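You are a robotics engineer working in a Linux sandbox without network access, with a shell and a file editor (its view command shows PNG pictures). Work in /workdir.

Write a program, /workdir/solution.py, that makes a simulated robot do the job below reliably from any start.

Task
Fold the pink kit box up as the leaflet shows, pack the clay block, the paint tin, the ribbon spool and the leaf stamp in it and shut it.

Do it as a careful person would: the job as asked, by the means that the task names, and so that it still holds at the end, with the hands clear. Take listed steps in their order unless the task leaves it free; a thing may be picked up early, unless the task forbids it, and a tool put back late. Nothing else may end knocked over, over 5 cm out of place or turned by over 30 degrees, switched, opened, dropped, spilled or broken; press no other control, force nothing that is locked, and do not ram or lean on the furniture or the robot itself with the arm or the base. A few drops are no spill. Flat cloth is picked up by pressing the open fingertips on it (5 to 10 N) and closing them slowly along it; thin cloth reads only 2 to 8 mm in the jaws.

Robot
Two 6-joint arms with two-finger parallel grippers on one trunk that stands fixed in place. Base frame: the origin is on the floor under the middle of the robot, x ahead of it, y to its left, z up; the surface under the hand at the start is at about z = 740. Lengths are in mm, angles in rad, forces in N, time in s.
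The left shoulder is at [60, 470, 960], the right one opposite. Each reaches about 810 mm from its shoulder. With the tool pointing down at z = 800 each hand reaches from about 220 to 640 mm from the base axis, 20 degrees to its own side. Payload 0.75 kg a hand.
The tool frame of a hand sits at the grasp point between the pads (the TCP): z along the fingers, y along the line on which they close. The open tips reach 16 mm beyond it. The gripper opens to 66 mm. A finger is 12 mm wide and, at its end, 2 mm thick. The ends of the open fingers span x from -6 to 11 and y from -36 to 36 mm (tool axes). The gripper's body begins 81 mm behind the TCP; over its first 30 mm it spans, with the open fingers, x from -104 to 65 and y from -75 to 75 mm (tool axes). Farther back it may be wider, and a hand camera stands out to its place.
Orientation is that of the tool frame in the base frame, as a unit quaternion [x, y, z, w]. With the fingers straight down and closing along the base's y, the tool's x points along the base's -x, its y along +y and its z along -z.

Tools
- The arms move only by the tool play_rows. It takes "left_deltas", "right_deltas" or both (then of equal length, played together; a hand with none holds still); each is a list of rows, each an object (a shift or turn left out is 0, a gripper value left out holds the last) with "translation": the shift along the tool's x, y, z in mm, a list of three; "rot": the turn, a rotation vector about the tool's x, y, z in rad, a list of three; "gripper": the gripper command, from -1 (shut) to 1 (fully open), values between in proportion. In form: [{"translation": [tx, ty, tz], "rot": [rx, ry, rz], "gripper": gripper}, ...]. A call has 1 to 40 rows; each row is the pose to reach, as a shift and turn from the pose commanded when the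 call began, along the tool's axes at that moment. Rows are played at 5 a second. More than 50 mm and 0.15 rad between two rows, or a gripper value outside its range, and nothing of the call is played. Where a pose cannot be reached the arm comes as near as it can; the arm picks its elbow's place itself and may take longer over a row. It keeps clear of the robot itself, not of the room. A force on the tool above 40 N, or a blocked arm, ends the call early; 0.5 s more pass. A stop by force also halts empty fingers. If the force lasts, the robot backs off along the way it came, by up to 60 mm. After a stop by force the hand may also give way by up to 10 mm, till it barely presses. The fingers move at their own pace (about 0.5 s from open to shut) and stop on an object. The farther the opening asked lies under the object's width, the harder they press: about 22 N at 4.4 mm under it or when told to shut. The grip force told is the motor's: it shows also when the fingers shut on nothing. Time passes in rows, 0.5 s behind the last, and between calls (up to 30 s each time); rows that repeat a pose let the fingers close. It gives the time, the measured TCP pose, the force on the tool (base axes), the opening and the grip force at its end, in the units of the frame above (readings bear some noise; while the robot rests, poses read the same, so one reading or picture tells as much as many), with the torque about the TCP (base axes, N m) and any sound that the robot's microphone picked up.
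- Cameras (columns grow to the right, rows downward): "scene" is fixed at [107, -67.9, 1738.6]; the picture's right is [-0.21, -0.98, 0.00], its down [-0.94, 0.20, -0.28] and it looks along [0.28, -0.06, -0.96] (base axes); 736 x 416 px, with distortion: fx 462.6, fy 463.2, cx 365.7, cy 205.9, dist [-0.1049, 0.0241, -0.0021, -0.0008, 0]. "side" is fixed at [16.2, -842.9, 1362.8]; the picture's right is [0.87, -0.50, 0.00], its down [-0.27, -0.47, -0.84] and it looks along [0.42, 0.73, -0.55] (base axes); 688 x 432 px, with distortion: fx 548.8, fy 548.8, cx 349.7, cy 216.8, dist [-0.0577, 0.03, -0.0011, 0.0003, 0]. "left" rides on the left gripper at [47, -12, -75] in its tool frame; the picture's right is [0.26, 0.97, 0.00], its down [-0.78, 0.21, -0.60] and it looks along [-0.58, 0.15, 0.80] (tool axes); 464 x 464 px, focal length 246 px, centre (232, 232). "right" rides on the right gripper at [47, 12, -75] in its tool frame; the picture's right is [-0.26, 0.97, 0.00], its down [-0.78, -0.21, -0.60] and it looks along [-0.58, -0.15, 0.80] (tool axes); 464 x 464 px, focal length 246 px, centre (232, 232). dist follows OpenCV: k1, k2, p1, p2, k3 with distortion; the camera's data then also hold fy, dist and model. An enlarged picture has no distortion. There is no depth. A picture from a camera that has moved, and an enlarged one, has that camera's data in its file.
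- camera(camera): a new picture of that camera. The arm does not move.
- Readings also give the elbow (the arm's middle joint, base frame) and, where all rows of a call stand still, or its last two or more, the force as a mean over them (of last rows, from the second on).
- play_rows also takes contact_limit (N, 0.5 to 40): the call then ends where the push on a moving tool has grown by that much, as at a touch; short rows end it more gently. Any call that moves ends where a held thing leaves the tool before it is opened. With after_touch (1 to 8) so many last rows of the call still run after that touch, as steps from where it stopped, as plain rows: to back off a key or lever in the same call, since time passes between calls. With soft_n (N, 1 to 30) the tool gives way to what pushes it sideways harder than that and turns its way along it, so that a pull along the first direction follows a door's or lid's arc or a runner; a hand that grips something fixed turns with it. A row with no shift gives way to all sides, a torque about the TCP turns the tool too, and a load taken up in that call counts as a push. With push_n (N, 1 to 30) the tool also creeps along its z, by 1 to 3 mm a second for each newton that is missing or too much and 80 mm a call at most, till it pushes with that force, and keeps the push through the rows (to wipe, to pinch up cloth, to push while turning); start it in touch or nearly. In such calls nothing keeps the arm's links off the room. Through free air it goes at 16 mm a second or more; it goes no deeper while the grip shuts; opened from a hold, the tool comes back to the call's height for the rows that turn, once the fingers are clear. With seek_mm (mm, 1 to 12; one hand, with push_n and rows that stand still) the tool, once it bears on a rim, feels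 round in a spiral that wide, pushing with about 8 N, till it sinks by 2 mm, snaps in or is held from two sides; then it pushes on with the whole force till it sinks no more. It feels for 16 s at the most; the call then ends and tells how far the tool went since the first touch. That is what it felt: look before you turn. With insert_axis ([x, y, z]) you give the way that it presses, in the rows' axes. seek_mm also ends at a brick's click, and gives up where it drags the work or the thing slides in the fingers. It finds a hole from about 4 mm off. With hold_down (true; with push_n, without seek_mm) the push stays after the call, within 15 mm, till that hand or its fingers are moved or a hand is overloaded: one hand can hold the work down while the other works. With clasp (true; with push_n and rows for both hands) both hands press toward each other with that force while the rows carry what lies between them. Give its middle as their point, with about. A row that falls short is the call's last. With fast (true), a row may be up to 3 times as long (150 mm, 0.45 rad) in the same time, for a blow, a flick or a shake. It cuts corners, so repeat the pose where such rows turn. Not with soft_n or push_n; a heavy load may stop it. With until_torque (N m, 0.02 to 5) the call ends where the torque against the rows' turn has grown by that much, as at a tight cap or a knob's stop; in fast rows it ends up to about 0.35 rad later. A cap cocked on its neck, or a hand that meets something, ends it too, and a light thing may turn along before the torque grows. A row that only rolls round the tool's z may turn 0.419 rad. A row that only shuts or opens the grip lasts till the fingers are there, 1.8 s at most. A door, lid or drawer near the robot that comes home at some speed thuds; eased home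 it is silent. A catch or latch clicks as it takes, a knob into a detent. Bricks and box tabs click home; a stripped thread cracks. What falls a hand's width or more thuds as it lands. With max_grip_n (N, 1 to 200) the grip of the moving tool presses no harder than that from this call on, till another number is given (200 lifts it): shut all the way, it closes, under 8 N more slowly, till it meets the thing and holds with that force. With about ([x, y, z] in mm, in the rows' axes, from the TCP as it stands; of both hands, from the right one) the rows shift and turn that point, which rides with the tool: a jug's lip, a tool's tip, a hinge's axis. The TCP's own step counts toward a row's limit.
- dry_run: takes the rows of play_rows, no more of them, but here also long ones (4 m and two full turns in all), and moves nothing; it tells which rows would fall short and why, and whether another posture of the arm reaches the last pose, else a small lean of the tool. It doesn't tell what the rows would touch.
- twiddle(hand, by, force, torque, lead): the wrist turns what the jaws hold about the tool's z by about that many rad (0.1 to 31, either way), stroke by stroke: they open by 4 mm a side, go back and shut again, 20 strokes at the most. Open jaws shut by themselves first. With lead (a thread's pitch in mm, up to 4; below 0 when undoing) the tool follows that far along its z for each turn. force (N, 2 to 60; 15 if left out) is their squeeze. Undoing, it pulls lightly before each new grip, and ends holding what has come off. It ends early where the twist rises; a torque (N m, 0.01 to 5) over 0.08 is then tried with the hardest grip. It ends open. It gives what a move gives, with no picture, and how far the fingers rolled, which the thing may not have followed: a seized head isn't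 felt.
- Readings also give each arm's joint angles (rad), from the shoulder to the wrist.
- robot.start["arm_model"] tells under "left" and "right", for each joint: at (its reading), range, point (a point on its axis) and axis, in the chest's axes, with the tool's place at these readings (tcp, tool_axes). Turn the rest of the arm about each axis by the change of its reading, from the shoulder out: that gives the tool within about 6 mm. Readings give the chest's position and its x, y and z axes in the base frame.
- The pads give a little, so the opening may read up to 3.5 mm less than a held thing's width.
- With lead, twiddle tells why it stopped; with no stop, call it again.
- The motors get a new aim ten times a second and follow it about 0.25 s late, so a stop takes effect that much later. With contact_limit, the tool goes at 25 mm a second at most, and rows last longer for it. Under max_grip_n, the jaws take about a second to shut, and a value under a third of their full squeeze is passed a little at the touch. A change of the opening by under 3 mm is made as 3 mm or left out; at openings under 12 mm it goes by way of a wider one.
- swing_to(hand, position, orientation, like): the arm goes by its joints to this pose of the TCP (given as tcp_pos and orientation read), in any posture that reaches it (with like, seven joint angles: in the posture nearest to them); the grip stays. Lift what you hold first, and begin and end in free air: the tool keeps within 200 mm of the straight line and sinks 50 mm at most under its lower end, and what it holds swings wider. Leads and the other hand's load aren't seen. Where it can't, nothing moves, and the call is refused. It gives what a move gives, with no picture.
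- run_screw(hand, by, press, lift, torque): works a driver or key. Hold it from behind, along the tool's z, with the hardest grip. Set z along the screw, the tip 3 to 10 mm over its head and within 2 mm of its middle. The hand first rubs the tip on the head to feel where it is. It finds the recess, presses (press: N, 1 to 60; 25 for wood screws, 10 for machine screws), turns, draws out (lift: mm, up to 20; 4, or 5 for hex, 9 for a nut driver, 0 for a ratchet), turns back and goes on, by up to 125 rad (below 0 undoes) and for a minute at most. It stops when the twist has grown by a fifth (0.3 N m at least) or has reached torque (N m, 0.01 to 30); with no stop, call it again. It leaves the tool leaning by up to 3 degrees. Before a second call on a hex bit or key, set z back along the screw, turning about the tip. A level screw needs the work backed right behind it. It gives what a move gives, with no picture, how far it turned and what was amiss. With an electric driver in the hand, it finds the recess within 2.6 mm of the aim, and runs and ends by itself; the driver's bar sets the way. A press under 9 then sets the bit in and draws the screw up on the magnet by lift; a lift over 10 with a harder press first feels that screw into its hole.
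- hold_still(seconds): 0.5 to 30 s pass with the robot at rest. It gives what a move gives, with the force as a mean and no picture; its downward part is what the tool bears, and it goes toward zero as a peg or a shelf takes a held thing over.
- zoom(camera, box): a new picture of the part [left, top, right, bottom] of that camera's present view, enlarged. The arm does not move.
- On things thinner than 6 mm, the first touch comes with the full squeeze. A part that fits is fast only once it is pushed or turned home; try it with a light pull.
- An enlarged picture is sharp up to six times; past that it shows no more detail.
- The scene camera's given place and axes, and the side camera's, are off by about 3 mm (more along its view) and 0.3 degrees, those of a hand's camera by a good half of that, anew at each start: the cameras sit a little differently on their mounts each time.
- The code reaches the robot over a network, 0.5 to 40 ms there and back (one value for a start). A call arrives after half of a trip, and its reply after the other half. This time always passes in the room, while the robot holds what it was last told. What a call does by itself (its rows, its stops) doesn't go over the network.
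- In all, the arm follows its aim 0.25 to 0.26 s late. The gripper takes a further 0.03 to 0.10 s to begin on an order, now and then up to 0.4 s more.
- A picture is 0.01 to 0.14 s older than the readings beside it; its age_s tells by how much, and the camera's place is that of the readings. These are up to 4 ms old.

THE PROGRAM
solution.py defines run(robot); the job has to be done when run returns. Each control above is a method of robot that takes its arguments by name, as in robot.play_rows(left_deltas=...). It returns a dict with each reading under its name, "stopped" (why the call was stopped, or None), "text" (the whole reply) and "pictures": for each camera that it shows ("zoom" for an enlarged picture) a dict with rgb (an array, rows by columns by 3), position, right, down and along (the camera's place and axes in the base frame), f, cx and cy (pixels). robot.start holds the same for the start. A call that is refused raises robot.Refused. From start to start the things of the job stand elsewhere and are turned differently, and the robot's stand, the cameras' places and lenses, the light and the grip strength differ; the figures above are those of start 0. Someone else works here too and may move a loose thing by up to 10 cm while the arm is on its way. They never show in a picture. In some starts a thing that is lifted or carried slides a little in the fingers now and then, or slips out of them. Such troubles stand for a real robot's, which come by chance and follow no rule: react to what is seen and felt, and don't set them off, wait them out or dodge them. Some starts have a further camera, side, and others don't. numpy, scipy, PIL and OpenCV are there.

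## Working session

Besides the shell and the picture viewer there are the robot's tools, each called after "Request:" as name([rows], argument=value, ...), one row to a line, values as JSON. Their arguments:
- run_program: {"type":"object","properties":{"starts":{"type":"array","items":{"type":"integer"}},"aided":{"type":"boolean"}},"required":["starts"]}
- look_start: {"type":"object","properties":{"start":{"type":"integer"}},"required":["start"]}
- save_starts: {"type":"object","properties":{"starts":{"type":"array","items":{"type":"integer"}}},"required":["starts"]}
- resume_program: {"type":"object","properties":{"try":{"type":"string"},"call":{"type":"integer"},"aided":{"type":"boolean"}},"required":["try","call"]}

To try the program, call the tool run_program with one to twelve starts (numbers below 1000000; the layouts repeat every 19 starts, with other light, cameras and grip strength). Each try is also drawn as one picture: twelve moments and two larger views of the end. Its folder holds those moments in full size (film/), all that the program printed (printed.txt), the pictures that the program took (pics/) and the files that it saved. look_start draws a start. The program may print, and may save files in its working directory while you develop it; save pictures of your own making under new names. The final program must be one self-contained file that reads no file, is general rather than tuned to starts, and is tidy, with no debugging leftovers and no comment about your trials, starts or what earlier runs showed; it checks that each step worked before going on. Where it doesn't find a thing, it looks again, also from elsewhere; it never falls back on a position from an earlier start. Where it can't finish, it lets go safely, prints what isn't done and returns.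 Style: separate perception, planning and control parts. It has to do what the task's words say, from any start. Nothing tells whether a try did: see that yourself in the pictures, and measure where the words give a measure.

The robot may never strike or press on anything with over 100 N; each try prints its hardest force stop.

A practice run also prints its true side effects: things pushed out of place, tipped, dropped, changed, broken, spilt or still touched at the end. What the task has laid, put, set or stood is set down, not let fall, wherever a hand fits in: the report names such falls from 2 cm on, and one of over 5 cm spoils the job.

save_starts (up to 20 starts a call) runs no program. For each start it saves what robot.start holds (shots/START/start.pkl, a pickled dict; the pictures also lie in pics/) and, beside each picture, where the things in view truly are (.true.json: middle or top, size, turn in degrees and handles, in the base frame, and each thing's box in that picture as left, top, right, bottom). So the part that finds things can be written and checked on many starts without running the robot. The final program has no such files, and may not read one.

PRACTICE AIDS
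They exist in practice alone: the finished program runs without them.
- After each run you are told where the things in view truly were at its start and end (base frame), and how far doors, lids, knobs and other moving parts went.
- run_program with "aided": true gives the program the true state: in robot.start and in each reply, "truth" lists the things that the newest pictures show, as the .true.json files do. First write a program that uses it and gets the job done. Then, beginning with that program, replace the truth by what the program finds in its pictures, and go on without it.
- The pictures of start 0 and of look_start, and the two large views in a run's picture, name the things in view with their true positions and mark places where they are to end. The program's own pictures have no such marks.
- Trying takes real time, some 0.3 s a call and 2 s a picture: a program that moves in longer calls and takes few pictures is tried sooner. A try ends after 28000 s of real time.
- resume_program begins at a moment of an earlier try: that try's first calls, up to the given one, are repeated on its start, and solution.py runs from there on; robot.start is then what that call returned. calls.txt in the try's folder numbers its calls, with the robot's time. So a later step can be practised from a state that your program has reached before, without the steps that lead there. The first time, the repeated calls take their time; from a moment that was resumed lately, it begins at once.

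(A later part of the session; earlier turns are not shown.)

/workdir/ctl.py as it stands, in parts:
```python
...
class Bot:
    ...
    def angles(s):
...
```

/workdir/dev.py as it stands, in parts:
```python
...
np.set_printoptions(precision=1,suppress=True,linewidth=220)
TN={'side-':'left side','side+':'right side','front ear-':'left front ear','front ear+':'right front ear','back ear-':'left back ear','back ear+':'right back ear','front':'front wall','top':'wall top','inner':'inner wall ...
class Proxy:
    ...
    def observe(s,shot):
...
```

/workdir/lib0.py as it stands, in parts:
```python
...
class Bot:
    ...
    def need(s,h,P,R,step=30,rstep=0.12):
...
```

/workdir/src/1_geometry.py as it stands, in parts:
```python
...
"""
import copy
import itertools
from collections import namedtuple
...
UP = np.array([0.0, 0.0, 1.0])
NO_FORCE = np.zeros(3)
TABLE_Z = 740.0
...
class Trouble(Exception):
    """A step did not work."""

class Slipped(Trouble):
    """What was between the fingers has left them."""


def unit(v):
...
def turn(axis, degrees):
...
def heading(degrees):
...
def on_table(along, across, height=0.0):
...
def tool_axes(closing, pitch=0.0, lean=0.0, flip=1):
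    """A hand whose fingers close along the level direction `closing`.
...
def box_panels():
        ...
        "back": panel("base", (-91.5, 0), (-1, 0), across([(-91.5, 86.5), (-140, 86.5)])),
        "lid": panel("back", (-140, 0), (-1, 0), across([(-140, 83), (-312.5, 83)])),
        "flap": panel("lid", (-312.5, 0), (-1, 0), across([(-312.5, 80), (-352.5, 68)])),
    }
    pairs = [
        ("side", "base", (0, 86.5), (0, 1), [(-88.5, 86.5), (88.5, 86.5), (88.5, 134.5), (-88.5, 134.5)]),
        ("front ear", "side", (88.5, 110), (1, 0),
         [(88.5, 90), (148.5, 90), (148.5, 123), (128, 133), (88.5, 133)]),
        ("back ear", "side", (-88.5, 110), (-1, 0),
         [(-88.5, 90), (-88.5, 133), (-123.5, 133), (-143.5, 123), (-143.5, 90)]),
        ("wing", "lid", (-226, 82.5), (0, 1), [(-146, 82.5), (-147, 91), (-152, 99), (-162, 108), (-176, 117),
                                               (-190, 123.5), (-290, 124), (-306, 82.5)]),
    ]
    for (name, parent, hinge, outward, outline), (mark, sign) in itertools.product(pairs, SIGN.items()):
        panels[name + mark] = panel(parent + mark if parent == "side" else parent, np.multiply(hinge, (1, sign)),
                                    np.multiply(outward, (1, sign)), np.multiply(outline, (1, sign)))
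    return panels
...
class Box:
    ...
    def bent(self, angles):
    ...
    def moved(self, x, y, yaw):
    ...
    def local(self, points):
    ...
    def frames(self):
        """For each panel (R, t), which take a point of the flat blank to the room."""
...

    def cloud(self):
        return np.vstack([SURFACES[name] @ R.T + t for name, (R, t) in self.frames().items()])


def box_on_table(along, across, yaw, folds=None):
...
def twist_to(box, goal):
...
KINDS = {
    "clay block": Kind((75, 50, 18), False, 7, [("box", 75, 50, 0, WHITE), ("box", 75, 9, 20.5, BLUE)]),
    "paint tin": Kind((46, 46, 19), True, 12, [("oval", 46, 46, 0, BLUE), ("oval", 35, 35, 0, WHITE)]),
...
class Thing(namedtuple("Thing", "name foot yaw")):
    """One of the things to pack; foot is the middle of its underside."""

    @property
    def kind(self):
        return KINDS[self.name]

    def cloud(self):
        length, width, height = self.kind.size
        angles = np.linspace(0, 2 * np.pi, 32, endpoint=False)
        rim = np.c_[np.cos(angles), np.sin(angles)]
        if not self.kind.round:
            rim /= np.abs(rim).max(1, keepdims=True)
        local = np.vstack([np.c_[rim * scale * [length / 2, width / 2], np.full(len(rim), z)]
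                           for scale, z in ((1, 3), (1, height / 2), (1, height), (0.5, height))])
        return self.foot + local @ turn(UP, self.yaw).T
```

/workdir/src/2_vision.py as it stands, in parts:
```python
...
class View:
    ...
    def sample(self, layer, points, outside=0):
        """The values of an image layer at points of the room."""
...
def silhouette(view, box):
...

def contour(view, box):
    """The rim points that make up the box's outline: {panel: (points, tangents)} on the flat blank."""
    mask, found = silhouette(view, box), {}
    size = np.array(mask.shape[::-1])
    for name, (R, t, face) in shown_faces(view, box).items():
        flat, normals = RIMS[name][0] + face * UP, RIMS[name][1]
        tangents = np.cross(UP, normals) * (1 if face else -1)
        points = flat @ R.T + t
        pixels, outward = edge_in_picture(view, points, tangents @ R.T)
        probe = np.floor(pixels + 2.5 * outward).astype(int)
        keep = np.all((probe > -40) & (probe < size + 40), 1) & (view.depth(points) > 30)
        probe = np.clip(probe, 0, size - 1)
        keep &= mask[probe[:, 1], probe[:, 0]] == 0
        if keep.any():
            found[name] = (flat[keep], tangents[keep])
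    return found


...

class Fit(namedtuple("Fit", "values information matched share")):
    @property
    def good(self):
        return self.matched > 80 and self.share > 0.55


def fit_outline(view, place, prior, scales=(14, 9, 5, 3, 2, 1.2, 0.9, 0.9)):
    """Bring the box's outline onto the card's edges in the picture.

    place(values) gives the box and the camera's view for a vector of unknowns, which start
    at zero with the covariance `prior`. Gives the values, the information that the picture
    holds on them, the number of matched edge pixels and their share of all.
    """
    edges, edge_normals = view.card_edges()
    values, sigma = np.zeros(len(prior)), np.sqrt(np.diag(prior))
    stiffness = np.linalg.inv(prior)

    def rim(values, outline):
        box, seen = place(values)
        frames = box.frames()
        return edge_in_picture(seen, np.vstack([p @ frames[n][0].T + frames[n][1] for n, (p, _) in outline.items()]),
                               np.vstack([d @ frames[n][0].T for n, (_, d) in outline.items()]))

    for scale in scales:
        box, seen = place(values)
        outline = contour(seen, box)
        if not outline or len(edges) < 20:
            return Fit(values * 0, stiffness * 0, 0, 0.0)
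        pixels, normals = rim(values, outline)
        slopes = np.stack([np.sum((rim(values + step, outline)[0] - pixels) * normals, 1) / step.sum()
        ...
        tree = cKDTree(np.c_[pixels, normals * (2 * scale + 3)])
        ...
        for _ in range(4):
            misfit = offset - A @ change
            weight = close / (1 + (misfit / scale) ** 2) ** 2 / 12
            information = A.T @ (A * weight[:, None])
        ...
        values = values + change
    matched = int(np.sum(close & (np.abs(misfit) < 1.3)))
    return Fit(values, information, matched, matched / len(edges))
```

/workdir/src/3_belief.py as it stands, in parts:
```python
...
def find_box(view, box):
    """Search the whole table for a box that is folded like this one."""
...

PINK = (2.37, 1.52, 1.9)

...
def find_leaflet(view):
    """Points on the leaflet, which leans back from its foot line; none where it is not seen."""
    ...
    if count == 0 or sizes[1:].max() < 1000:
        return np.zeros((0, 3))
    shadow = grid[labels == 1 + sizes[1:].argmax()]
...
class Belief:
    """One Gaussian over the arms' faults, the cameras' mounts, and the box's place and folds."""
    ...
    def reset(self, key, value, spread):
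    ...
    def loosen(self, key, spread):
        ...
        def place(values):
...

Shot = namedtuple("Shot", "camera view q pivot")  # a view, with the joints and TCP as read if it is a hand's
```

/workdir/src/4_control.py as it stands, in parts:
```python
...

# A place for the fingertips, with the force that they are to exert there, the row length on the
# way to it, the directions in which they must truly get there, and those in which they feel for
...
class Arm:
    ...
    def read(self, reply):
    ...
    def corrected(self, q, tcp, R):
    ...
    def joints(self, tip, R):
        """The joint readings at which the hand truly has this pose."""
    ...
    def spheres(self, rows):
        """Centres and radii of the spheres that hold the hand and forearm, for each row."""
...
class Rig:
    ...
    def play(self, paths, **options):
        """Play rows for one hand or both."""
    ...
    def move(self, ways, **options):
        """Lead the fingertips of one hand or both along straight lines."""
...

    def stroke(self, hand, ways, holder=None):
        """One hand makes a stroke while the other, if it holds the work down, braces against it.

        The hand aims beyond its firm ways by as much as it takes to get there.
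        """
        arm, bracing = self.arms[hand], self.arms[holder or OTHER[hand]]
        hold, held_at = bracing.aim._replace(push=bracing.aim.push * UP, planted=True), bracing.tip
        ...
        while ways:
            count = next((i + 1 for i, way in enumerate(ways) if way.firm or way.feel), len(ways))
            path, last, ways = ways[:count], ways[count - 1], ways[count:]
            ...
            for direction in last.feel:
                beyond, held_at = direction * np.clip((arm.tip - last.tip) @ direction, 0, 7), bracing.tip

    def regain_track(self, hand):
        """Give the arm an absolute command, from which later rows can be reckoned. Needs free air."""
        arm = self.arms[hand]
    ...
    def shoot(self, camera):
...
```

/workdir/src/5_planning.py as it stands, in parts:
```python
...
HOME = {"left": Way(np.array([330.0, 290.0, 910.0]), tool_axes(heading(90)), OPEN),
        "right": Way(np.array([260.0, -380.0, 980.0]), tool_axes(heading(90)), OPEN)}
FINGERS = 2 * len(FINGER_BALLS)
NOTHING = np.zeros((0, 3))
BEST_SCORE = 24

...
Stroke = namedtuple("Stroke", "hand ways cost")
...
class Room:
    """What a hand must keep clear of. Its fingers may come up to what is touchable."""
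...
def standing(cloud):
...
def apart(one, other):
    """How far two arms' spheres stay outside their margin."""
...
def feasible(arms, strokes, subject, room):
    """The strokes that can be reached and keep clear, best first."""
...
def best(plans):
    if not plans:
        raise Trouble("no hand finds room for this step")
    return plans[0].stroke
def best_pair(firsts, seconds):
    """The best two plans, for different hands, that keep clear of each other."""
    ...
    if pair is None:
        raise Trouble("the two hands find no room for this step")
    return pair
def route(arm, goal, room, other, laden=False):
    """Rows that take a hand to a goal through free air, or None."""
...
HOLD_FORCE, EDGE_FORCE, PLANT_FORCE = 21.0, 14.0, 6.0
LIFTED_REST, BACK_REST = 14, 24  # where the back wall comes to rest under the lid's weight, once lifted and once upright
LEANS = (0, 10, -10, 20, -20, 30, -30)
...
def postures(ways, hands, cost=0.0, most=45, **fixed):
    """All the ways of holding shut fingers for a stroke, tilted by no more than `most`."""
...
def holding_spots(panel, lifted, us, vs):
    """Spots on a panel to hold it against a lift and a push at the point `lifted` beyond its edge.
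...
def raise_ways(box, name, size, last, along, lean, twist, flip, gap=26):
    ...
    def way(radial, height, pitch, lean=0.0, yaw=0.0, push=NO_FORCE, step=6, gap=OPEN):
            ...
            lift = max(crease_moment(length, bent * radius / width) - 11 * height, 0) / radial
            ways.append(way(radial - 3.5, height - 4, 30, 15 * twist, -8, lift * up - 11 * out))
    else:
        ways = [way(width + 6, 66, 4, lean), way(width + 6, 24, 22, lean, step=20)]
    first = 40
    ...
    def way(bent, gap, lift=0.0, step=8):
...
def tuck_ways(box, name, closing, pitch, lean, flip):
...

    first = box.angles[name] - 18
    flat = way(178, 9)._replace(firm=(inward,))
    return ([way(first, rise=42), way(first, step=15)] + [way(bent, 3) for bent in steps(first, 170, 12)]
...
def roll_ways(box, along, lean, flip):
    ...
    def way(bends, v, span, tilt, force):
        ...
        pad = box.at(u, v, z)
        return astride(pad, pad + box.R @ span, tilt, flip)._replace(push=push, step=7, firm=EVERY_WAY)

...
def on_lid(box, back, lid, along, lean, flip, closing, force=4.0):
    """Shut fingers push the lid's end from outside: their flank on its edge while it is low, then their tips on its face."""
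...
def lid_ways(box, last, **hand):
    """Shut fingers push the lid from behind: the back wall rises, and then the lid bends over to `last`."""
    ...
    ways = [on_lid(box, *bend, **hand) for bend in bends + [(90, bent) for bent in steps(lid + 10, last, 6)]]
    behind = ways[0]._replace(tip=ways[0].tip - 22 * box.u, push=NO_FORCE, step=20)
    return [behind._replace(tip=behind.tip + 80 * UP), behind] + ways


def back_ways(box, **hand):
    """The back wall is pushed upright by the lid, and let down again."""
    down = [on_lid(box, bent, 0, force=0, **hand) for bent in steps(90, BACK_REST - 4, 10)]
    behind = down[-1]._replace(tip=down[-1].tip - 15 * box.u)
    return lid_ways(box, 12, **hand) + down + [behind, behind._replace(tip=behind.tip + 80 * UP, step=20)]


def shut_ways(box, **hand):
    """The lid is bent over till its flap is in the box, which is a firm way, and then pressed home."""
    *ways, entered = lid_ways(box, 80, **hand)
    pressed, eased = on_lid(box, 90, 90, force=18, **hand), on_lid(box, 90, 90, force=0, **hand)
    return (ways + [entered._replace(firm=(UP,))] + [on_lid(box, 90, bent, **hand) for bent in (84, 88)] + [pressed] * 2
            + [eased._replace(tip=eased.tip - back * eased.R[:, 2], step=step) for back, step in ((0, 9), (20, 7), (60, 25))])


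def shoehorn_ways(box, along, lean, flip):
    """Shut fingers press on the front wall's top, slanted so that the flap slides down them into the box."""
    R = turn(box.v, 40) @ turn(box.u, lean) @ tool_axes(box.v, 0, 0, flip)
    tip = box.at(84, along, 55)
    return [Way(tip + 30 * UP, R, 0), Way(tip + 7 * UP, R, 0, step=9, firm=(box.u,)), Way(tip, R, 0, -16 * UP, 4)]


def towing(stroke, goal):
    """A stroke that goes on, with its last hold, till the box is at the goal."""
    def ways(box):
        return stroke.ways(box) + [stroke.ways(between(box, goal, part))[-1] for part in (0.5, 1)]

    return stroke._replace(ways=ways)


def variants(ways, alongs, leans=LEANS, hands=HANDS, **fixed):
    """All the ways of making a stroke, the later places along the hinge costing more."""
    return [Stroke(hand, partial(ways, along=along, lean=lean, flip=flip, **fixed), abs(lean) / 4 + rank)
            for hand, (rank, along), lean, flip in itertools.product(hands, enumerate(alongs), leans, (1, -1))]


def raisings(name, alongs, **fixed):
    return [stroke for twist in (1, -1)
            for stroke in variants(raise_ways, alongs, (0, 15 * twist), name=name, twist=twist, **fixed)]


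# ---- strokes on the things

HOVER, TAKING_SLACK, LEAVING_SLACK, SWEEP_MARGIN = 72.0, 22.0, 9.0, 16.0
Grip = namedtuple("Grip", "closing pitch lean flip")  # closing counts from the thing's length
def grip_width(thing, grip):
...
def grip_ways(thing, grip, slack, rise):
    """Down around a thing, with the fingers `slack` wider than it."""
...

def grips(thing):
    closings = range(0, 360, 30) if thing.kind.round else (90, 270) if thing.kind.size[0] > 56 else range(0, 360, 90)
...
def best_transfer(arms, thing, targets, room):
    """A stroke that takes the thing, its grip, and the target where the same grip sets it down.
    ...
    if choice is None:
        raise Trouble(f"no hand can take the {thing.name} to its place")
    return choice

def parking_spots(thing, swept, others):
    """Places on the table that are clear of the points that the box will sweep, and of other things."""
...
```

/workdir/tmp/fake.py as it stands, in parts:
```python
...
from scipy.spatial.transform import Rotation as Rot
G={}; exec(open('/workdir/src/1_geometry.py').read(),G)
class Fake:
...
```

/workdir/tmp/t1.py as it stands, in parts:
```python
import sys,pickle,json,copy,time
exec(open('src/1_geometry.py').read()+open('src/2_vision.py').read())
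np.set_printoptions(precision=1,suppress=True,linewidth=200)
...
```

```bash
cd /workdir; python3 - <<'E'
def sub(p,a,b,n=1):
    s=open(p).read(); assert s.count(a)>=1,(p,a); open(p,'w').write(s.replace(a,b) if n==0 else s.replace(a,b,n))
def between(p,a,b,new):
    s=open(p).read(); i=s.index(a); j=s.index(b,i) if b else len(s); open(p,'w').write(s[:i]+new+s[j:])
g,v,b,c,p=['src/%s.py'%n for n in('1_geometry','2_vision','3_belief','4_control','5_planning')]
sub(g,'''class Slipped(Trouble):''','''class NoRoom(Trouble):
    """No plan for a step is within reach and clear of things."""


class Slipped(Trouble):''')
sub(g,'''    def cloud(self):
        return np.vstack([SURFACES''','''    def floor(self, point):
        """The level on which a thing lies here: the card or the table."""
        cloud = self.cloud()
        flat = cloud[cloud[:, 2] < TABLE_Z + CARD]
        return TABLE_Z + CARD * (cdist([point[:2]], flat[:, :2]).min() < 8)

    def room_left(self, thing):
        """How far a thing stays inside the part of the tray that the lid's wings and flap leave free."""
        u, v, _ = self.local(thing.cloud()).T
        return min(u.min() + 87, 73 - u.max(), 80 - np.abs(v).max())

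    def cloud(self):
        return np.vstack([SURFACES''')
sub(v,'''def contour(view, box):''','''def misfit(view, box):
    """How many pixels show table where this box would be, or card where it would not."""
    card = silhouette(view, box) > 0
    return np.sum(card & view.green) + np.sum(~card & view.pink)


def contour(view, box):''')
between(v,'class Fit(','def fit_outline','''class Fit(namedtuple("Fit", "values information matched share surprise")):
    @property
    def good(self):
        return self.matched > 80 and self.share > 0.55 and self.surprise < 10


''')
sub(v,'''holds on them, the number of matched edge pixels and their share of all.''','''holds on them, the number of matched edge pixels, their share of all, and how many
    standard deviations the values lie from zero.''')
sub(v,'stiffness * 0, 0, 0.0)','stiffness * 0, 0, 0.0, 0.0)')
sub(v,'matched / len(edges))','matched / len(edges), np.sqrt(values @ stiffness @ values))')
sub(v,'misfit = offset - A @ change','miss = offset - A @ change'); sub(v,'(misfit / scale)','(miss / scale)'); sub(v,'np.abs(misfit) < 1.3','np.abs(miss) < 1.3')
between(b,'\n\nShot = namedtuple',None,'''
    def choose(self, shots, guesses):
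        """Go on with the guess about the folds that explains the pictures best, the first of equal ones.

        Says whether the box fitted in all the pictures.
        """
        trials = []
        for folds in guesses:
            trial = copy.deepcopy(self)
            for name, angle in folds.items():
                trial.reset(name, angle, 12)
            fitted = [trial.observe(shot).good for shot in shots]
            cost = sum(np.log(misfit(trial.corrected(shot), trial.box) + 100) for shot in shots)
            trials.append((cost + 0.03 * bool(trials), all(fitted), trial))
        _, fitted, trial = min(trials, key=lambda entry: entry[0])
        self.mean, self.cov = trial.mean, trial.cov
        return fitted


Shot = namedtuple("Shot", "camera view q pivot")  # a view, with the joints and TCP as read if it is a hand's


class Scene:
    """What is known of the table: the box, the four things and the leaflet."""

    def __init__(self):
        self.belief, self.things, self.leaflet = Belief(), {}, NOTHING
        self.expect(Box(*TABLE_MIDDLE[:2], 0), 0.1)

    @property
    def box(self):
        return self.belief.box

    def expect(self, box, spread):
        self.belief.reset("box", [box.x, box.y, box.yaw], [spread, spread, spread / 3])

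    def obstacles(self, without=None):
        return np.vstack([self.leaflet] + [thing.cloud() for name, thing in self.things.items() if name != without])

    def take_in(self, shot, guesses):
        """Learn from a picture of the whole table. Says whether the box was found."""
        for _ in range(2):
            if self.belief.choose([shot], guesses):
                view = self.belief.corrected(shot)
                if not len(self.leaflet):
                    self.leaflet = find_leaflet(view)
                self.note_things(view, TABLE_MIDDLE, 400)
                return True
            self.expect(find_box(self.belief.corrected(shot), self.box), 8)
        return False

    def note_things(self, view, middle, reach):
        """Find each thing where it was, or else within reach of a point. One that is hidden keeps its place."""
        lost = [name for name in KINDS if name not in self.things]
        for name, thing in list(self.things.items()):
            seen, likeness = find_thing(view, name, thing.foot, 9, thing.foot[2])
            if likeness > LIKE:
                self.things[name] = seen
                continue
            lost.append(name)
            if view.sample(view.pink | view.green, thing.cloud()).mean() > 0.7:
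                del self.things[name]
        for seen, likeness in sorted((find_thing(view, name, middle, reach, TABLE_Z) for name in lost), key=lambda f: -f[1]):
            others = [thing for name, thing in self.things.items() if name != seen.name]
            if likeness > LIKE and all(np.linalg.norm(seen.foot - other.foot) > 30 for other in others):
                self.things[seen.name] = seen._replace(foot=np.r_[seen.foot[:2], self.box.floor(seen.foot)])

    def shows(self, shot, folds):
        """Whether a picture shows these creases bent about so far, rather than lying as they did."""
        view, box = self.belief.corrected(shot), self.box

        def least(parts):
            return min(misfit(view, box.bent({name: box.angles[name] + part * (angle - box.angles[name])
                                              for name, angle in folds.items()})) for part in parts)

        return least((0.6, 0.8, 1.0, 1.2)) < 1.05 * least((0.0, 0.15, 0.3))
''')
sub(b,'PINK = (2.37, 1.52, 1.9)','PINK = (2.37, 1.52, 1.9)  # the card\'s colour as a multiple of the table\'s\nLIKE = 0.75               # the likeness from which a thing counts as found')
sub(b,'return np.zeros((0, 3))','return NOTHING')
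sub(g,'NO_FORCE = np.zeros(3)','NO_FORCE, NOTHING = np.zeros(3), np.zeros((0, 3))')
sub(p,'NOTHING = np.zeros((0, 3))\n','')
# control
between(c,'# A place for the fingertips','EVERY_WAY','''# A place for the fingertips, with the force that they are to exert there, the row length on the way
# to it, the directions in which they must truly get there, those in which they feel for the work,
# and the folds that the hand's camera must show there. A Row is the same in joint angles.
Way = namedtuple("Way", "tip R gap push step firm feel folds", defaults=(NO_FORCE, ROW_SHIFT, (), (), None))
''')
sub(c,'def stroke(self, hand, ways, holder=None):','def stroke(self, hand, ways, holder=None, shows=None):')
sub(c,'''by as much as it takes to get there.
''','''by as much as it takes to get there.
        shows(shot, folds) judges the pictures that are taken on the way.
''')
sub(c,'if way.firm or way.feel)','if way.firm or way.feel or way.folds)')
sub(c,'''0, 7), bracing.tip
''','''0, 7), bracing.tip
            if last.folds and not shows(self.shoot(hand), last.folds):
                raise Trouble(f"the card did not follow the {hand} hand")
''')
sub(c,'''    def regain_track(self, hand):''','''    def lift_off(self, *hands, gap=None):
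        """The hands ease off, open to the gap if one is given, and rise from the work."""
        paths = {}
        for hand in hands:
            arm = self.arms[hand]
            there = arm.goal._replace(tip=arm.tip, push=NO_FORCE)
            opened = there._replace(gap=gap or there.gap)
            rise = max(TABLE_Z + 74 - there.tip[2], 20) * UP
            paths[hand] = [there, opened, opened, opened._replace(tip=there.tip + rise, step=20)]
        self.move(paths, max_grip_n=200)

    def regain_track(self, hand):''')
# planning
sub(p,'raise Trouble("no hand finds room','raise NoRoom("no hand finds room'); sub(p,'raise Trouble("the two hands','raise NoRoom("the two hands'); sub(p,'raise Trouble(f"no hand can take','raise NoRoom(f"no hand can take')
sub(p,'''lift * up - 11 * out))
''','''lift * up - 11 * out))
        ways[-1] = ways[-1]._replace(folds={name: np.degrees(np.arctan2(height, radial))})
''')
sub(p,'''    behind = ways[0]._replace(tip=ways[0].tip - 22 * box.u, push=NO_FORCE, step=20)
    return [behind._replace(tip=behind.tip + 80 * UP), behind] + ways''','''    behind = ways[0]._replace(tip=ways[0].tip - 22 * unit(ways[0].push), push=NO_FORCE, step=20)
    return [behind._replace(tip=behind.tip + np.interp(back + lid, (30, 110), (80, 15)) * UP), behind] + ways''')
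between(p,'def back_ways','def towing','''def back_ways(box, **hand):
    """The back wall is pushed upright by the lid, and let down again."""
    *up, upright = lid_ways(box, 12, **hand)
    down = [on_lid(box, bent, 0, force=0, **hand) for bent in steps(90, BACK_REST - 4, 10)]
    behind = down[-1]._replace(tip=down[-1].tip - 15 * box.u)
    return (up + [upright._replace(folds={"back": 90, "lid": 10})] + down
            + [behind, behind._replace(tip=behind.tip + 80 * UP, step=20)])


def shut_ways(box, **hand):
    """The lid is bent over till its flap is in the box, which is a firm way.

    Then it is pressed down, and forward to keep the back wall upright.
    """
    *ways, entered = lid_ways(box, 80, **hand)
    shut = on_lid(box, 90, 90, force=0, **hand)
    presses = [shut._replace(push=force * (0.7 * box.u - UP)) for force in (5, 5, 5, 8, 8, 8, 8, 12, 12, 12)]
    return (ways + [entered._replace(firm=(UP,))] + [on_lid(box, 90, bent, **hand) for bent in (84, 88)] + presses
            + [shut._replace(tip=shut.tip - back * shut.R[:, 2], step=step) for back, step in ((0, 9), (20, 7), (60, 25))])


def shoehorn_ways(box, along, lean, flip):
    """Shut fingers press on the front wall's top, slanted so that the flap slides down them into the box.

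    In the last three ways they step forward to make room for the lid.
    """
    R = turn(box.v, 40) @ turn(box.u, lean) @ tool_axes(box.v, 0, 0, flip)
    tip, aside = box.at(84, along, 55), box.at(93, along, 55)
    return [Way(tip + 30 * UP, R, 0), Way(tip + 7 * UP, R, 0, step=9, firm=(box.u,)), Way(tip, R, 0, -16 * UP, 4),
            Way(tip, R, 0), Way(aside + 8 * UP, R, 0), Way(aside, R, 0, -20 * UP)]


def vantages(hand, points, facing):
    """Places from which a hand's camera looks down on one of the points, turned about that far."""
    def ways(_, point, R):
        return [Way(point + 120 * UP + 45 * unit(R[:, 0] * [1, 1, 0]), R, OPEN)]

    return [Stroke(hand, partial(ways, point=point, R=tool_axes(heading(90 + facing + closing), pitch, lean)),
                   (abs(pitch) + abs(lean - 10) + abs(closing)) / 8)
            for point, closing, pitch, lean in itertools.product(points, (-15, 0, 15), (0, 20, -20), (0, 20, -20))]


''')
sub(p,'# ---- strokes on the things','''# ---- two hands on the box

# What two hands are to do together: one of the strokes, which takes the folds through the stages,
# and one of the holds. With `close`, the holding fingers may touch standing card.
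Work = namedtuple("Work", "strokes holds stages close", defaults=(False,))


def pair_up(arms, work, box, obstacles):
    """The best stroke and hold for some work."""
    clouds = [box.bent(stage).cloud() for stage in [{}] + work.stages]
    upright = standing(np.vstack(clouds))
    if np.any((upright[:, 0] < CHEST + 2) & (upright[:, 2] > TABLE_Z + 20)):
        raise NoRoom("the card would meet the robot's chest")
    still = clouds[0][np.linalg.norm(clouds[-1] - clouds[0], axis=1) < 15]
    workers = feasible(arms, work.strokes, box, Room(obstacles, still))
    hands = {OTHER[plan.stroke.hand] for plan in workers[:30]}
    room = Room(obstacles, upright) if work.close else Room(np.vstack([obstacles, upright]))
    return best_pair(workers, feasible(arms, [hold for hold in work.holds if hold.hand in hands], box, room))


def side_work(mark):
    name, sign = "side" + mark, SIGN[mark]
    u = 40 if sign > 0 else 0
    spots = holding_spots("base", (u, 134 * sign), (-40, 0, 40), (-10 * sign, -25 * sign, -38 * sign))
    return Work(raisings(name, (-u * sign,), size=(48, 177, 38), last=130), presses(HANDS, spots), [{name: 65}])


def front_ear_work(mark):
    name, sign = "front ear" + mark, SIGN[mark]
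    spots = [(u, -sign * v, 0) for u in (0, -30, -60) for v in (20, 50)]
    return Work(variants(ear_ways, (40,), LEANS[:5], name=name, last=138), presses(HANDS, spots), [{name: 70}])


def front_work():
    spots = holding_spots("base", (140, 0), (-35, -15, 5, 25), (-40, 0, 40))
    return Work(raisings("front", (0,), size=(101.5, 173, 38), last=92, gap=OPEN), presses(HANDS, spots), [{"front": 44}])


def roll_work():
    return Work(variants(roll_ways, (-35, -28, -42), (0, 10), ["left"]),
                variants(prop_ways, (-15, -30, -45), LEANS[:5], ["right"]), [TRAY], close=True)


def back_ear_work(mark):
    name, sign = "back ear" + mark, SIGN[mark]
    spots = [(u, -sign * v, 0) for u in (40, 10, -170, -200) for v in (20, 50)]
    return Work(postures(tuck_ways, HANDS, most=30, name=name), presses(HANDS, spots), [{name: 92}])


def wing_work(mark):
    name, sign = "wing" + mark, SIGN[mark]
    spots = holding_spots("lid", (-205, 124 * sign), (-185, -205, -225), (0, -12 * sign, -26 * sign))
    return Work(raisings(name, (-21 * sign,), size=(41.3, 160, 31), last=170), presses(HANDS, spots), [{name: 88}])


def flap_work():
    spots = [(u, v, abs(v + 20) / 8) for u in (-190, -210, -230) for v in (-40, -20, 0, 20)]
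    return Work(raisings("flap", (30, 0), size=(40, 160, 30), last=172), presses(HANDS, spots), [{"flap": 88}])


def lid_work(strokes, last):
    spots = [(u, v, 0) for u in (20, 40) for v in (20, 40)]
    return Work(strokes, presses(["left"], spots), [{"back": bent} for bent in steps(0, last, 20)])


def lid_pushes(ways):
    return [stroke for closing in (0, 90) for stroke in variants(ways, (0, -25, 25), LEANS, ["right"], closing=closing)]


def shut_work():
    return Work(lid_pushes(shut_ways), variants(shoehorn_ways, (30, 0, 50), LEANS[:5], ["left"]),
                [{"back": 90, "lid": 70}], close=True)


# ---- where the box lies for the work

TRAY = {"side+": 89, "side-": 89, "front ear+": 90, "front ear-": 90, "front": 90, "top": 86, "inner": 93}
WALLS_UP = {"side+": 64, "side-": 64, "front ear+": 70, "front ear-": 70}

# A place: the box as it arrives there, and the spots (u, v) beside it that the fingers need.
Place = namedtuple("Place", "box spots")
PLACES = SIDES_PLACE, FRONT_PLACE, BACK_PLACE, PACK_PLACE = (
    Place(box_on_table(192, 333, 45), [(0, -152), (40, 152)]),
    Place(box_on_table(224, 284, 45, WALLS_UP), [(212, 0)]),
    Place(box_on_table(398, 317, 45, TRAY), [(-205, -142), (-205, 142)]),
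    Place(box_on_table(282, 295, 60, TRAY | {"back ear+": 92, "back ear-": 92, "wing+": 88, "wing-": 88, "flap": 88}), []))
NUDGES = ((0, 0, 0), (10, -10, 0), (-10, 10, 0), (0, 0, 5), (0, 0, -5), (-12, -8, 0), (12, 8, 0))
SLIDE_SPOTS = {"left": [("front", 120, 60), ("base", 70, 70), ("base", 45, 35), ("inner", 160, 40)],
               "right": [("side-", -30, -100), ("side-", 30, -100), ("base", -50, -40), ("back", -110, -30)]}


def around(place, box):
    """The box at a place, and then a little off it."""
    return [box.moved(*(place.box.origin + along * ALONG + across * ACROSS)[:2], place.box.yaw + twist)
            for along, across, twist in NUDGES]


def lies_at(box, goal, shift, twist):
    return np.linalg.norm(goal.origin - box.origin) < shift and abs(twist_to(box, goal)) < twist


def swept_by(box, goal, place):
    """The points that the box and the fingers pass over on the way to a goal at a place, and from there on."""
    later = [p for p in itertools.dropwhile(lambda p: p is not place, PLACES)]
    stops = [box, goal] + [p.box for p in later[1:]]
    clouds = [between(start.bent(end.angles), end, part).cloud()
              for start, end in zip(stops, stops[1:]) for part in np.linspace(0, 1, 6)]
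    return np.vstack(clouds + [stop.at(*spot) for stop, p in zip(stops[1:], later) for spot in p.spots])


def plan_slide(arms, box, goal, room):
    """Strokes with which both hands press on the flat card and slide it to a goal."""
    flat = [name for name, (R, _) in box.frames().items() if R[2, 2] > 0.997]
    spots = {hand: [(u, v, rank) for rank, (panel, u, v) in enumerate(SLIDE_SPOTS[hand]) if panel in flat] for hand in HANDS}
    return best_pair(*(feasible(arms, [towing(press, goal) for press in presses([hand], spots[hand])], box, room)
                       for hand in HANDS))


# ---- strokes on the things''')
sub(p,'''    first = box.angles[name] - 18
''','''    first = -18
''')
sub(p,'HOVER, TAKING_SLACK, LEAVING_SLACK, SWEEP_MARGIN = 72.0, 22.0, 9.0, 16.0','HOVER, TAKING_SLACK, LEAVING_SLACK, SWEEP_MARGIN = 72.0, 22.0, 9.0, 9.0')
between(p,'def parking_spots',None,'''def plan_transfer(arms, thing, targets, box, others):
    """Like best_transfer, but by way of a stop that both hands reach where no hand can go straight there."""
    room = Room(np.vstack([others, standing(box.cloud())]))
    try:
        return best_transfer(arms, thing, targets, room)
    except NoRoom:
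        for stop in stops(thing, box, others)[:12]:
            with contextlib.suppress(NoRoom):
                first = best_transfer(arms, thing, turned(stop, 0), room)
                best_transfer(arms, first[2], targets, room)
                return first
        raise


def turned(thing, cost):
    return [(thing._replace(yaw=thing.yaw + twist), cost) for twist in range(-180, 180, 30)]


def table_spots(spacing):
    return [on_table(along, across) for along in np.arange(-40, WALL - 55, spacing)
            for across in np.arange(TABLE_EDGE + 40, 640, spacing)]


def gaps_to(points, spots):
    return cKDTree(np.vstack([points, [[0, 0, 0]]])[:, :2]).query(np.array(spots)[:, :2])[0]


def parking_spots(thing, swept, others):
    """Places on the table, within reach, that are clear of what the box will sweep and of other things."""
    spots = table_spots(12)
    rooms = np.minimum(gaps_to(swept, spots) - SWEEP_MARGIN - 7, gaps_to(others, spots) - 12) - thing.radius
    reaches = cdist(spots, list(SHOULDER.values())).min(1)
    costs = cdist(spots, [thing.foot])[:, 0] / 25 - np.minimum(rooms, 20) / 4 + np.maximum(reaches - 620, 0) / 10
    return [target for spot, room, reach, cost in zip(spots, rooms, reaches, costs)
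            if room > 0 and reach < 730 and spot[0] > CHEST + 100
            for target in turned(thing._replace(foot=spot), cost)]


def stops(thing, box, others):
    """Places on the bare table or the middle of the flat card, those nearest to both shoulders first."""
    spots, card = table_spots(28), box.cloud()
    clear = gaps_to(np.vstack([others, standing(card)]), spots) > thing.radius + 25
    bare = gaps_to(card, spots) > thing.radius + 10
    on_card = np.abs(box.local(np.array(spots))[:, :2] - [40, 0]).max(1) < 55
    spots = [np.r_[spot[:2], box.floor(spot)] for spot, good in zip(spots, clear & (bare | on_card)) if good and spot[0] > CHEST + 100]
    return [thing._replace(foot=spot) for spot in sorted(spots, key=lambda spot: cdist([spot], list(SHOULDER.values())).max())]


def packing_spots(thing, box, others):
    """Places in the quarters of the tray that are still free."""
    targets = []
    for u, v, du, dv in itertools.product((-42, 28), (-38, 38), (0, -7, 7), (0, -6, 6)):
        for twist in range(0, 360, 30 if thing.kind.size[0] < 56 else 90):
            target = thing._replace(foot=box.at(u + du, v + dv, CARD), yaw=box.yaw + twist)
            room = min(box.room_left(target), gaps_to(others, target.cloud()).min() - 4)
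            if room > 4:
                targets.append((target, np.hypot(du, dv) / 6 - min(room, 12) / 2))
    return targets
''')
sub(g,'import copy\n','import contextlib\nimport copy\n')
sub(g,'''    def cloud(self):
        length, width, height''','''    @property
    def radius(self):
        length, width, _ = self.kind.size
        return (length if self.kind.round else np.hypot(length, width)) / 2

    def cloud(self):
        length, width, height''')
sub(g,'Kind((75, 50, 18), False, 7,','Kind((75, 50, 18), False, 6,')
E
cat > src/6_job.py <<'E'

# ========================================================================= the job

ATTEMPTS = 4
GAP_SLACK = 6  # how far the opening may read from the width of a thing that is held
ROLLED = TRAY | {"top": 75, "inner": 104}
UNROLLED = [WALLS_UP | {"front": 49, "top": 55, "inner": 34}, WALLS_UP | {"front": 44, "top": 20, "inner": 8}]

# act() does a step once. outcomes are the folds that it may leave, the wanted ones first, and
# done() tells whether it is finished. The folds in `settles` are then known without looking.
Step = namedtuple("Step", "task act outcomes done attempts settles", defaults=(ATTEMPTS, {}))


class Job:
    def __init__(self, robot):
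        self.scene = Scene()
        self.rig = Rig(robot, self.scene.belief)
        self.arms = self.rig.arms
        self.back_raised = False

    @property
    def box(self):
        return self.scene.box

    def steps(self):
        """The leaflet's steps, with the packing before the last."""
        def fold(task, place, work, name, angles, least, **more):
            return Step(task, partial(self.fold, place, work), [{name: angle} for angle in angles],
                        lambda: self.box.angles[name] > least, **more)

        def back_ear(task, place, mark):
            name = "back ear" + mark
            return fold(task, place, back_ear_work(mark), name, (92, 30), 60, settles={name: 92})

        lifts = variants(lid_lift_ways, (-250, -235), (25, 15), ["right"], last=60)
        return [
            fold("raising the right-hand wall", SIDES_PLACE, side_work("-"), "side-", (64, 8, 35), 52),
            fold("raising the left-hand wall", SIDES_PLACE, side_work("+"), "side+", (64, 8, 35), 52),
            fold("folding the right-hand front ear", SIDES_PLACE, front_ear_work("-"), "front ear-", (70, 35), 55),
            fold("folding the left-hand front ear", SIDES_PLACE, front_ear_work("+"), "front ear+", (70, 35), 55),
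            fold("raising the front wall", FRONT_PLACE, front_work(), "front", (44, 8), 30),
            Step("rolling the front wall over", self.lock_front, [ROLLED] + UNROLLED, self.tray_locked, 7, TRAY),
            back_ear("folding the right-hand back ear", FRONT_PLACE, "-"),
            back_ear("folding the left-hand back ear", BACK_PLACE, "+"),
            fold("folding the left-hand wing", BACK_PLACE, wing_work("+"), "wing+", (88, 8, 50), 83),
            fold("folding the right-hand wing", BACK_PLACE, wing_work("-"), "wing-", (88, 8, 50), 83),
            fold("folding the flap", BACK_PLACE, flap_work(), "flap", (88, 8, 50), 76),
            Step("lifting the lid", partial(self.fold, PACK_PLACE, lid_work(lifts, 60)),
                 [{"back": LIFTED_REST, "lid": -2}], lambda: self.box.angles["back"] + self.box.angles["lid"] > 6),
            Step("raising the back wall", self.raise_back, [{"back": BACK_REST, "lid": -2}], lambda: self.back_raised),
            Step("packing the things", self.pack_next, [], lambda: not self.unpacked(), 14),
            Step("shutting the lid", self.shut_lid,
                 [{"back": back, "lid": lid} for back, lid in ((88, 92), (85, 68), (80, 45), (45, 30), (BACK_REST, 0))],
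                 lambda: self.box.angles["back"] + self.box.angles["lid"] > 174),
        ]

    def begin(self):
        for hand in HANDS:
            self.rig.regain_track(hand)
        self.survey()
        self.calibrate()

    def carry_out(self, step):
        """Do a step, look whether it worked, and do it again if not."""
        for _ in range(step.attempts):
            unchanged = [{name: self.box.angles[name] for name in folds} for folds in step.outcomes[:1]]
            guesses = step.outcomes + unchanged
            try:
                step.act()
            except Trouble as trouble:
                print(f"{step.task}: {trouble}")
                guesses = unchanged + step.outcomes
                self.let_go()
            self.review(guesses)
            if step.done():
                for name, angle in step.settles.items():
                    self.scene.belief.reset(name, angle, 0.4)
                return
        raise Trouble(f"{step.task} did not work")

    # ---- looking

    def survey(self, guesses=()):
        """With the hands out of the way, look at the whole table."""
        self.go_home(*HANDS)
        for _ in range(3):
            self.scene.belief.loosen("box", [3, 3, 1.5])
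            if self.scene.take_in(self.rig.shoot("scene"), [{}, *guesses]):
                return
        raise Trouble("the box is not to be seen")

    def review(self, guesses):
        """See which of the guesses about the folds is right: first from close by, then from above."""
        near = [hand for hand in HANDS if not self.at_home(hand)]
        if near:
            self.scene.belief.loosen("box", [4, 4, 2])
            self.scene.belief.choose([self.rig.shoot(hand) for hand in near], guesses or [{}])
        self.survey(guesses)

    def sight(self, hand):
        """A hand takes a close look at the box, which has to lie where it was seen."""
        if not self.scene.belief.observe(self.rig.shoot(hand)).good:
            raise Trouble(f"the {hand} hand does not see the box where it lay")

    def look_from(self, strokes):
        """The corrected shot from the best of these vantages, or None if none is free."""
        for plan in feasible(self.arms, strokes, None, self.room())[:1]:
            self.approach(plan.stroke)
            shot = self.rig.shoot(plan.stroke.hand)
            self.scene.belief.observe(shot)
            return self.scene.belief.corrected(shot)
        return None

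    def calibrate(self):
        """Each hand looks at the blank from several sides, which shows the faults of its readings."""
        for hand in HANDS:
            points = [self.box.at(*spot) for spot in ((130, 0), (60, 60), (60, -60), (0, -90))]
            for facing in (-100, -35, 35, 100):
                self.look_from(vantages(hand, points, facing))
            self.survey()

    def search(self, names):
        """The hands look over the table, part by part, till these things are found."""
        for hand, along, across in (("right", 280, 480), ("left", 480, 240), ("right", 100, 500),
                                    ("left", 450, 390), ("left", 300, 260), ("right", 0, 420)):
            if all(name in self.scene.things for name in names):
                return
            point = on_table(along, across)
            view = self.look_from([stroke for facing in range(-135, 136, 45) for stroke in vantages(hand, [point], facing)])
            if view:
                self.scene.note_things(view, point, 130)
            self.survey()
        if any(name not in self.scene.things for name in names):
            raise Trouble("the " + " or the ".join(names) + " is not to be found")

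    # ---- moving the hands

    def room(self, without=None):
        return Room(np.vstack([self.scene.obstacles(without), standing(self.box.cloud())]))

    def travel(self, hand, goal, load=None):
        arm, other, room = self.arms[hand], self.arms[OTHER[hand]], self.room(without=load)
        if not arm.tracked:
            self.rig.regain_track(hand)
        target = arm.spheres([Row(arm.joints(goal.tip, goal.R), goal.gap, NO_FORCE)])
        rows = apart(target, other.spheres([other.aim])) > 0 and route(arm, goal, room, other, bool(load))
        if not rows and goal is not HOME[hand]:
            self.go_home(other.hand)
            rows = route(arm, goal, room, other, bool(load))
        if not rows:
            raise NoRoom(f"the {hand} hand finds no free way")
        self.rig.play({hand: rows})

    def at_home(self, hand):
        return np.linalg.norm(self.arms[hand].goal.tip - HOME[hand].tip) < 25

    def go_home(self, *hands):
        """If one hand is in the other's way, it goes first."""
        for hand in hands[:-1]:
            with contextlib.suppress(NoRoom):
                self.go_home(hand)
        for hand in reversed(hands):
            if not self.at_home(hand):
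                self.travel(hand, HOME[hand])

    def approach(self, *strokes):
        """Bring each hand to the start of its stroke."""
        goals = {stroke.hand: stroke.ways(self.box)[0] for stroke in strokes}
        for _ in range(2):
            for hand, goal in goals.items():
                now = self.arms[hand].goal
                if np.linalg.norm(now.tip - goal.tip) > 1 or np.abs(now.R - goal.R).max() > 0.02:
                    self.travel(hand, goal)

    def let_go(self):
        """Both hands open a little and rise, the one that holds the work down last."""
        for arm in sorted(self.arms.values(), key=lambda arm: -arm.aim.push[2]):
            if not self.at_home(arm.hand):
                with contextlib.suppress(Trouble):
                    self.rig.lift_off(arm.hand, gap=np.clip(arm.gap + 12, 28, OPEN))

    # ---- moving the things

    def transfer(self, name, targets):
        """Take a thing and set it down on one of the targets, or on the way to one."""
        take, grip, target = plan_transfer(self.arms, self.scene.things[name], targets, self.box, self.scene.obstacles(name))
        thing, box = self.pick_up(name, take, grip), self.box
        try:
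            self.travel(take.hand, putting_ways(target, grip)[0], load=name)
            if target.foot[2] > TABLE_Z:
                self.sight(take.hand)
                target = target._replace(foot=self.box.at(*box.local(target.foot)))
        except Slipped:
            raise
        except Trouble:
            target = thing
            self.travel(take.hand, putting_ways(target, grip)[0], load=name)
        self.rig.move({take.hand: putting_ways(target, grip)})
        self.rig.move({take.hand: leaving_ways(target, grip)}, max_grip_n=200)
        self.scene.things[name] = target

    def pick_up(self, name, take, grip):
        """Gives the thing as it lay."""
        hand, arm, thing = take.hand, self.arms[take.hand], self.scene.things[name]
        self.travel(hand, take.ways(thing)[0])
        seen, likeness = find_thing(self.scene.belief.corrected(self.rig.shoot(hand)), name, thing.foot, 25, thing.foot[2])
        twist = 0 if thing.kind.round else (seen.yaw - thing.yaw + 90) % 180 - 90
        if likeness < 0.6 or abs(twist) > 12 or np.linalg.norm(seen.foot - thing.foot) > 18:
            raise Trouble(f"the {name} is not where it was seen")
        self.scene.things[name] = thing = seen._replace(yaw=thing.yaw + twist)
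        ways = take.ways(thing)
        self.rig.move({hand: ways})
        self.rig.play({hand: [arm.aim._replace(gap=0)] * 4}, max_grip_n=thing.kind.grip)
        if abs(arm.gap - grip_width(thing, grip)) > GAP_SLACK:
            raise Trouble(f"the {name} is not in the grip")
        self.rig.move({hand: [ways[-1]._replace(tip=ways[-1].tip + 30 * UP, gap=0, step=15)]})
        return thing

    def packed(self, thing):
        return self.tray_locked() and self.box.room_left(thing) > 0

    def unpacked(self):
        return [name for name in KINDS if name not in self.scene.things or not self.packed(self.scene.things[name])]

    def pack_next(self):
        name = self.unpacked()[0]
        self.search([name])
        if not lies_at(self.box, PACK_PLACE.box, 20, 8):
            self.bring(PACK_PLACE, around(PACK_PLACE, self.box)[0])
        self.transfer(name, packing_spots(self.scene.things[name], self.box, self.scene.obstacles(name)))

    def clear_the_way(self, place, goal):
        """Set aside the things that lie where the box is going to be moved or folded."""
        self.search(list(KINDS))
        for _ in range(12):
            swept = swept_by(self.box, goal, place)
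            in_the_way = [thing for thing in self.scene.things.values()
                          if not self.packed(thing) and gaps_to(swept, thing.cloud()).min() < SWEEP_MARGIN]
            if not in_the_way:
                return
            thing = min(in_the_way, key=lambda thing: thing.foot @ ACROSS)
            try:
                self.transfer(thing.name, parking_spots(thing, swept, self.scene.obstacles(thing.name)))
            except NoRoom:
                raise
            except Trouble as trouble:
                print(f"setting the {thing.name} aside: {trouble}")
                self.let_go()
            self.survey()
        raise Trouble("the things would not be got out of the way")

    # ---- moving the box

    def bring(self, place, goal):
        for _ in range(4):
            self.clear_the_way(place, goal)
            if self.tray_locked():
                self.tow(goal)
            else:
                self.slide(goal)
            self.survey()
            if lies_at(self.box, goal, 10, 4):
                return
        raise Trouble("the box would not be moved into place")

    def slide(self, goal):
        """Both hands press on the flat card and slide it."""
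        strokes = plan_slide(self.arms, self.box, goal, self.room())
        self.approach(*strokes)
        self.sight("left")
        paths = {stroke.hand: stroke.ways(self.box) for stroke in strokes}
        self.rig.move({hand: ways[:3] for hand, ways in paths.items()})
        self.scene.expect(goal, 20)
        self.rig.move(dragged({hand: ways[2:] for hand, ways in paths.items()}))
        self.rig.lift_off(*HANDS)

    def tow(self, goal):
        """One hand takes the tray by its front wall and draws it along."""
        strokes = [towing(stroke, goal) for stroke in variants(wall_grip_ways, (20, 0, 40, -20, 55, -40))]
        stroke = best(feasible(self.arms, strokes, self.box, Room(self.scene.obstacles())))
        self.approach(stroke)
        self.sight(stroke.hand)
        ways = [way._replace(step=min(way.step, 20)) for way in stroke.ways(self.box)]
        self.scene.expect(goal, 8)
        self.rig.move({stroke.hand: ways})
        self.rig.lift_off(stroke.hand, gap=34)

    # ---- folding

    def get_ready(self, place, work):
        """Bring the box to where there is room for some work, and the hands over it. Gives their strokes."""
        pair = None
        if lies_at(self.box, place.box, 22, 8):
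            self.clear_the_way(place, self.box)
            with contextlib.suppress(NoRoom):
                pair = pair_up(self.arms, work, self.box, self.scene.obstacles())
        if not pair:
            self.bring(place, plan_place(self.arms, work, place, self.box, self.scene.leaflet))
            pair = pair_up(self.arms, work, self.box, self.scene.obstacles())
        self.approach(*reversed(pair))
        self.sight(pair[0].hand if pair[0].ways(self.box)[0].tip[2] < TABLE_Z + 130 else pair[1].hand)
        return pair

    def fold(self, place, work):
        """One hand holds the card down while the other makes its stroke."""
        stroke, hold = self.get_ready(place, work)
        self.rig.move({hold.hand: hold.ways(self.box)})
        self.rig.stroke(stroke.hand, stroke.ways(self.box), hold.hand, self.scene.shows)
        self.rig.lift_off(hold.hand)

    def tray_locked(self):
        return self.rig.clicks > 0

    def lock_front(self):
        """Roll the front wall over the ears; once it is rolled, press its tabs home."""
        if min(self.box.angles[name] for name in ("front", "side+", "side-")) > 78:
            self.seat_tabs()
            return
        roll, prop = self.get_ready(FRONT_PLACE, roll_work())
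        self.sight(prop.hand)
        self.rig.move({prop.hand: prop.ways(self.box)})
        self.rig.stroke(roll.hand, roll.ways(self.box), prop.hand)
        self.rig.lift_off(roll.hand, gap=30)
        self.rig.lift_off(prop.hand, gap=54)

    def seat_tabs(self):
        """Press on the rolled wall till both tabs have clicked."""
        for u, alongs in ((87, (30, 0, -30)), (85, (-40, -20, 0)), (89, (40, 20, 0))):
            strokes = variants(seat_ways, alongs, (0, 12, -12, 24, -24), u=u)
            stroke = best(feasible(self.arms, strokes, self.box, Room(self.scene.obstacles(), self.box.cloud())))
            self.approach(stroke)
            self.sight(stroke.hand)
            self.rig.stroke(stroke.hand, stroke.ways(self.box))
            if self.rig.clicks > 1:
                return

    def raise_back(self):
        self.fold(PACK_PLACE, lid_work(lid_pushes(back_ways), 90))
        self.back_raised = True

    def shut_lid(self):
        """One hand pushes the lid over, while the other holds the tray and guides the flap into it."""
        push, guide = self.get_ready(PACK_PLACE, shut_work())
        self.sight(guide.hand)
        pushing, guiding = push.ways(self.box), guide.ways(self.box)
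        entered = 1 + next(i for i, way in enumerate(pushing) if way.firm)
        self.rig.stroke(guide.hand, guiding[:-3])
        self.rig.stroke(push.hand, pushing[:entered])
        self.rig.stroke(guide.hand, guiding[-3:])
        self.rig.stroke(push.hand, pushing[entered:], guide.hand)
        self.rig.lift_off(guide.hand)


def run(robot):
    job = Job(robot)
    steps_left = job.steps()
    try:
        job.begin()
        while steps_left:
            job.carry_out(steps_left[0])
            del steps_left[0]
        print("The box is folded, packed and shut.")
    except Trouble as trouble:
        print(f"Stopped: {trouble}. Not done: {', '.join(step.task for step in steps_left)}.")
        job.let_go()
        with contextlib.suppress(Trouble):
            job.go_home(*HANDS)
E
python3 - <<'E'
def sub(p,a,b,n=1):
    s=open(p).read(); assert s.count(a)>=1,(p,a); open(p,'w').write(s.replace(a,b,n))
p='/workdir/src/5_planning.py'
sub(p,'def plan_slide(','''def plan_place(arms, work, place, box, obstacles):
    """Where at a place the box is to lie so that there is room for some work."""
    for goal in around(place, box):
        with contextlib.suppress(NoRoom):
            pair_up(arms, work, goal, obstacles)
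            return goal
    raise NoRoom("the box finds no place with room for this step")


def dragged(paths):
    """The paths of two pressing hands, kept in step and drawing along their way."""
    shifts = {hand: ways[-1].tip - ways[0].tip for hand, ways in paths.items()}
    lengths = {hand: max(np.linalg.norm(shift), 5) for hand, shift in shifts.items()}
    count = max(lengths.values()) // 12 + 2
    return {hand: [way._replace(push=way.push + 0.35 * HOLD_FORCE * shifts[hand] / lengths[hand],
                                step=lengths[hand] / count + 0.01) for way in ways] for hand, ways in paths.items()}


def plan_slide(''')
sub(p,'def grips(thing):','''def putting_ways(thing, grip):
    """Down with a thing till it stands."""
    *above, down = (way._replace(gap=0) for way in grip_ways(thing, grip, 0, 40 if thing.foot[2] == TABLE_Z else HOVER))
    return above + [down, down._replace(push=-2 * UP)]


def leaving_ways(thing, grip):
    high, low, down = grip_ways(thing, grip, LEAVING_SLACK, HOVER)
    return [down] * 3 + [low._replace(step=10), high]


def grips(thing):''')
sub('/workdir/src/6_job.py',"        self.sight(pair[0].hand if pair[0].ways(self.box)[0].tip[2] < TABLE_Z + 130 else pair[1].hand)\n","        self.sight(pair[0].hand)\n")
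E
```

```text
(no output)
```

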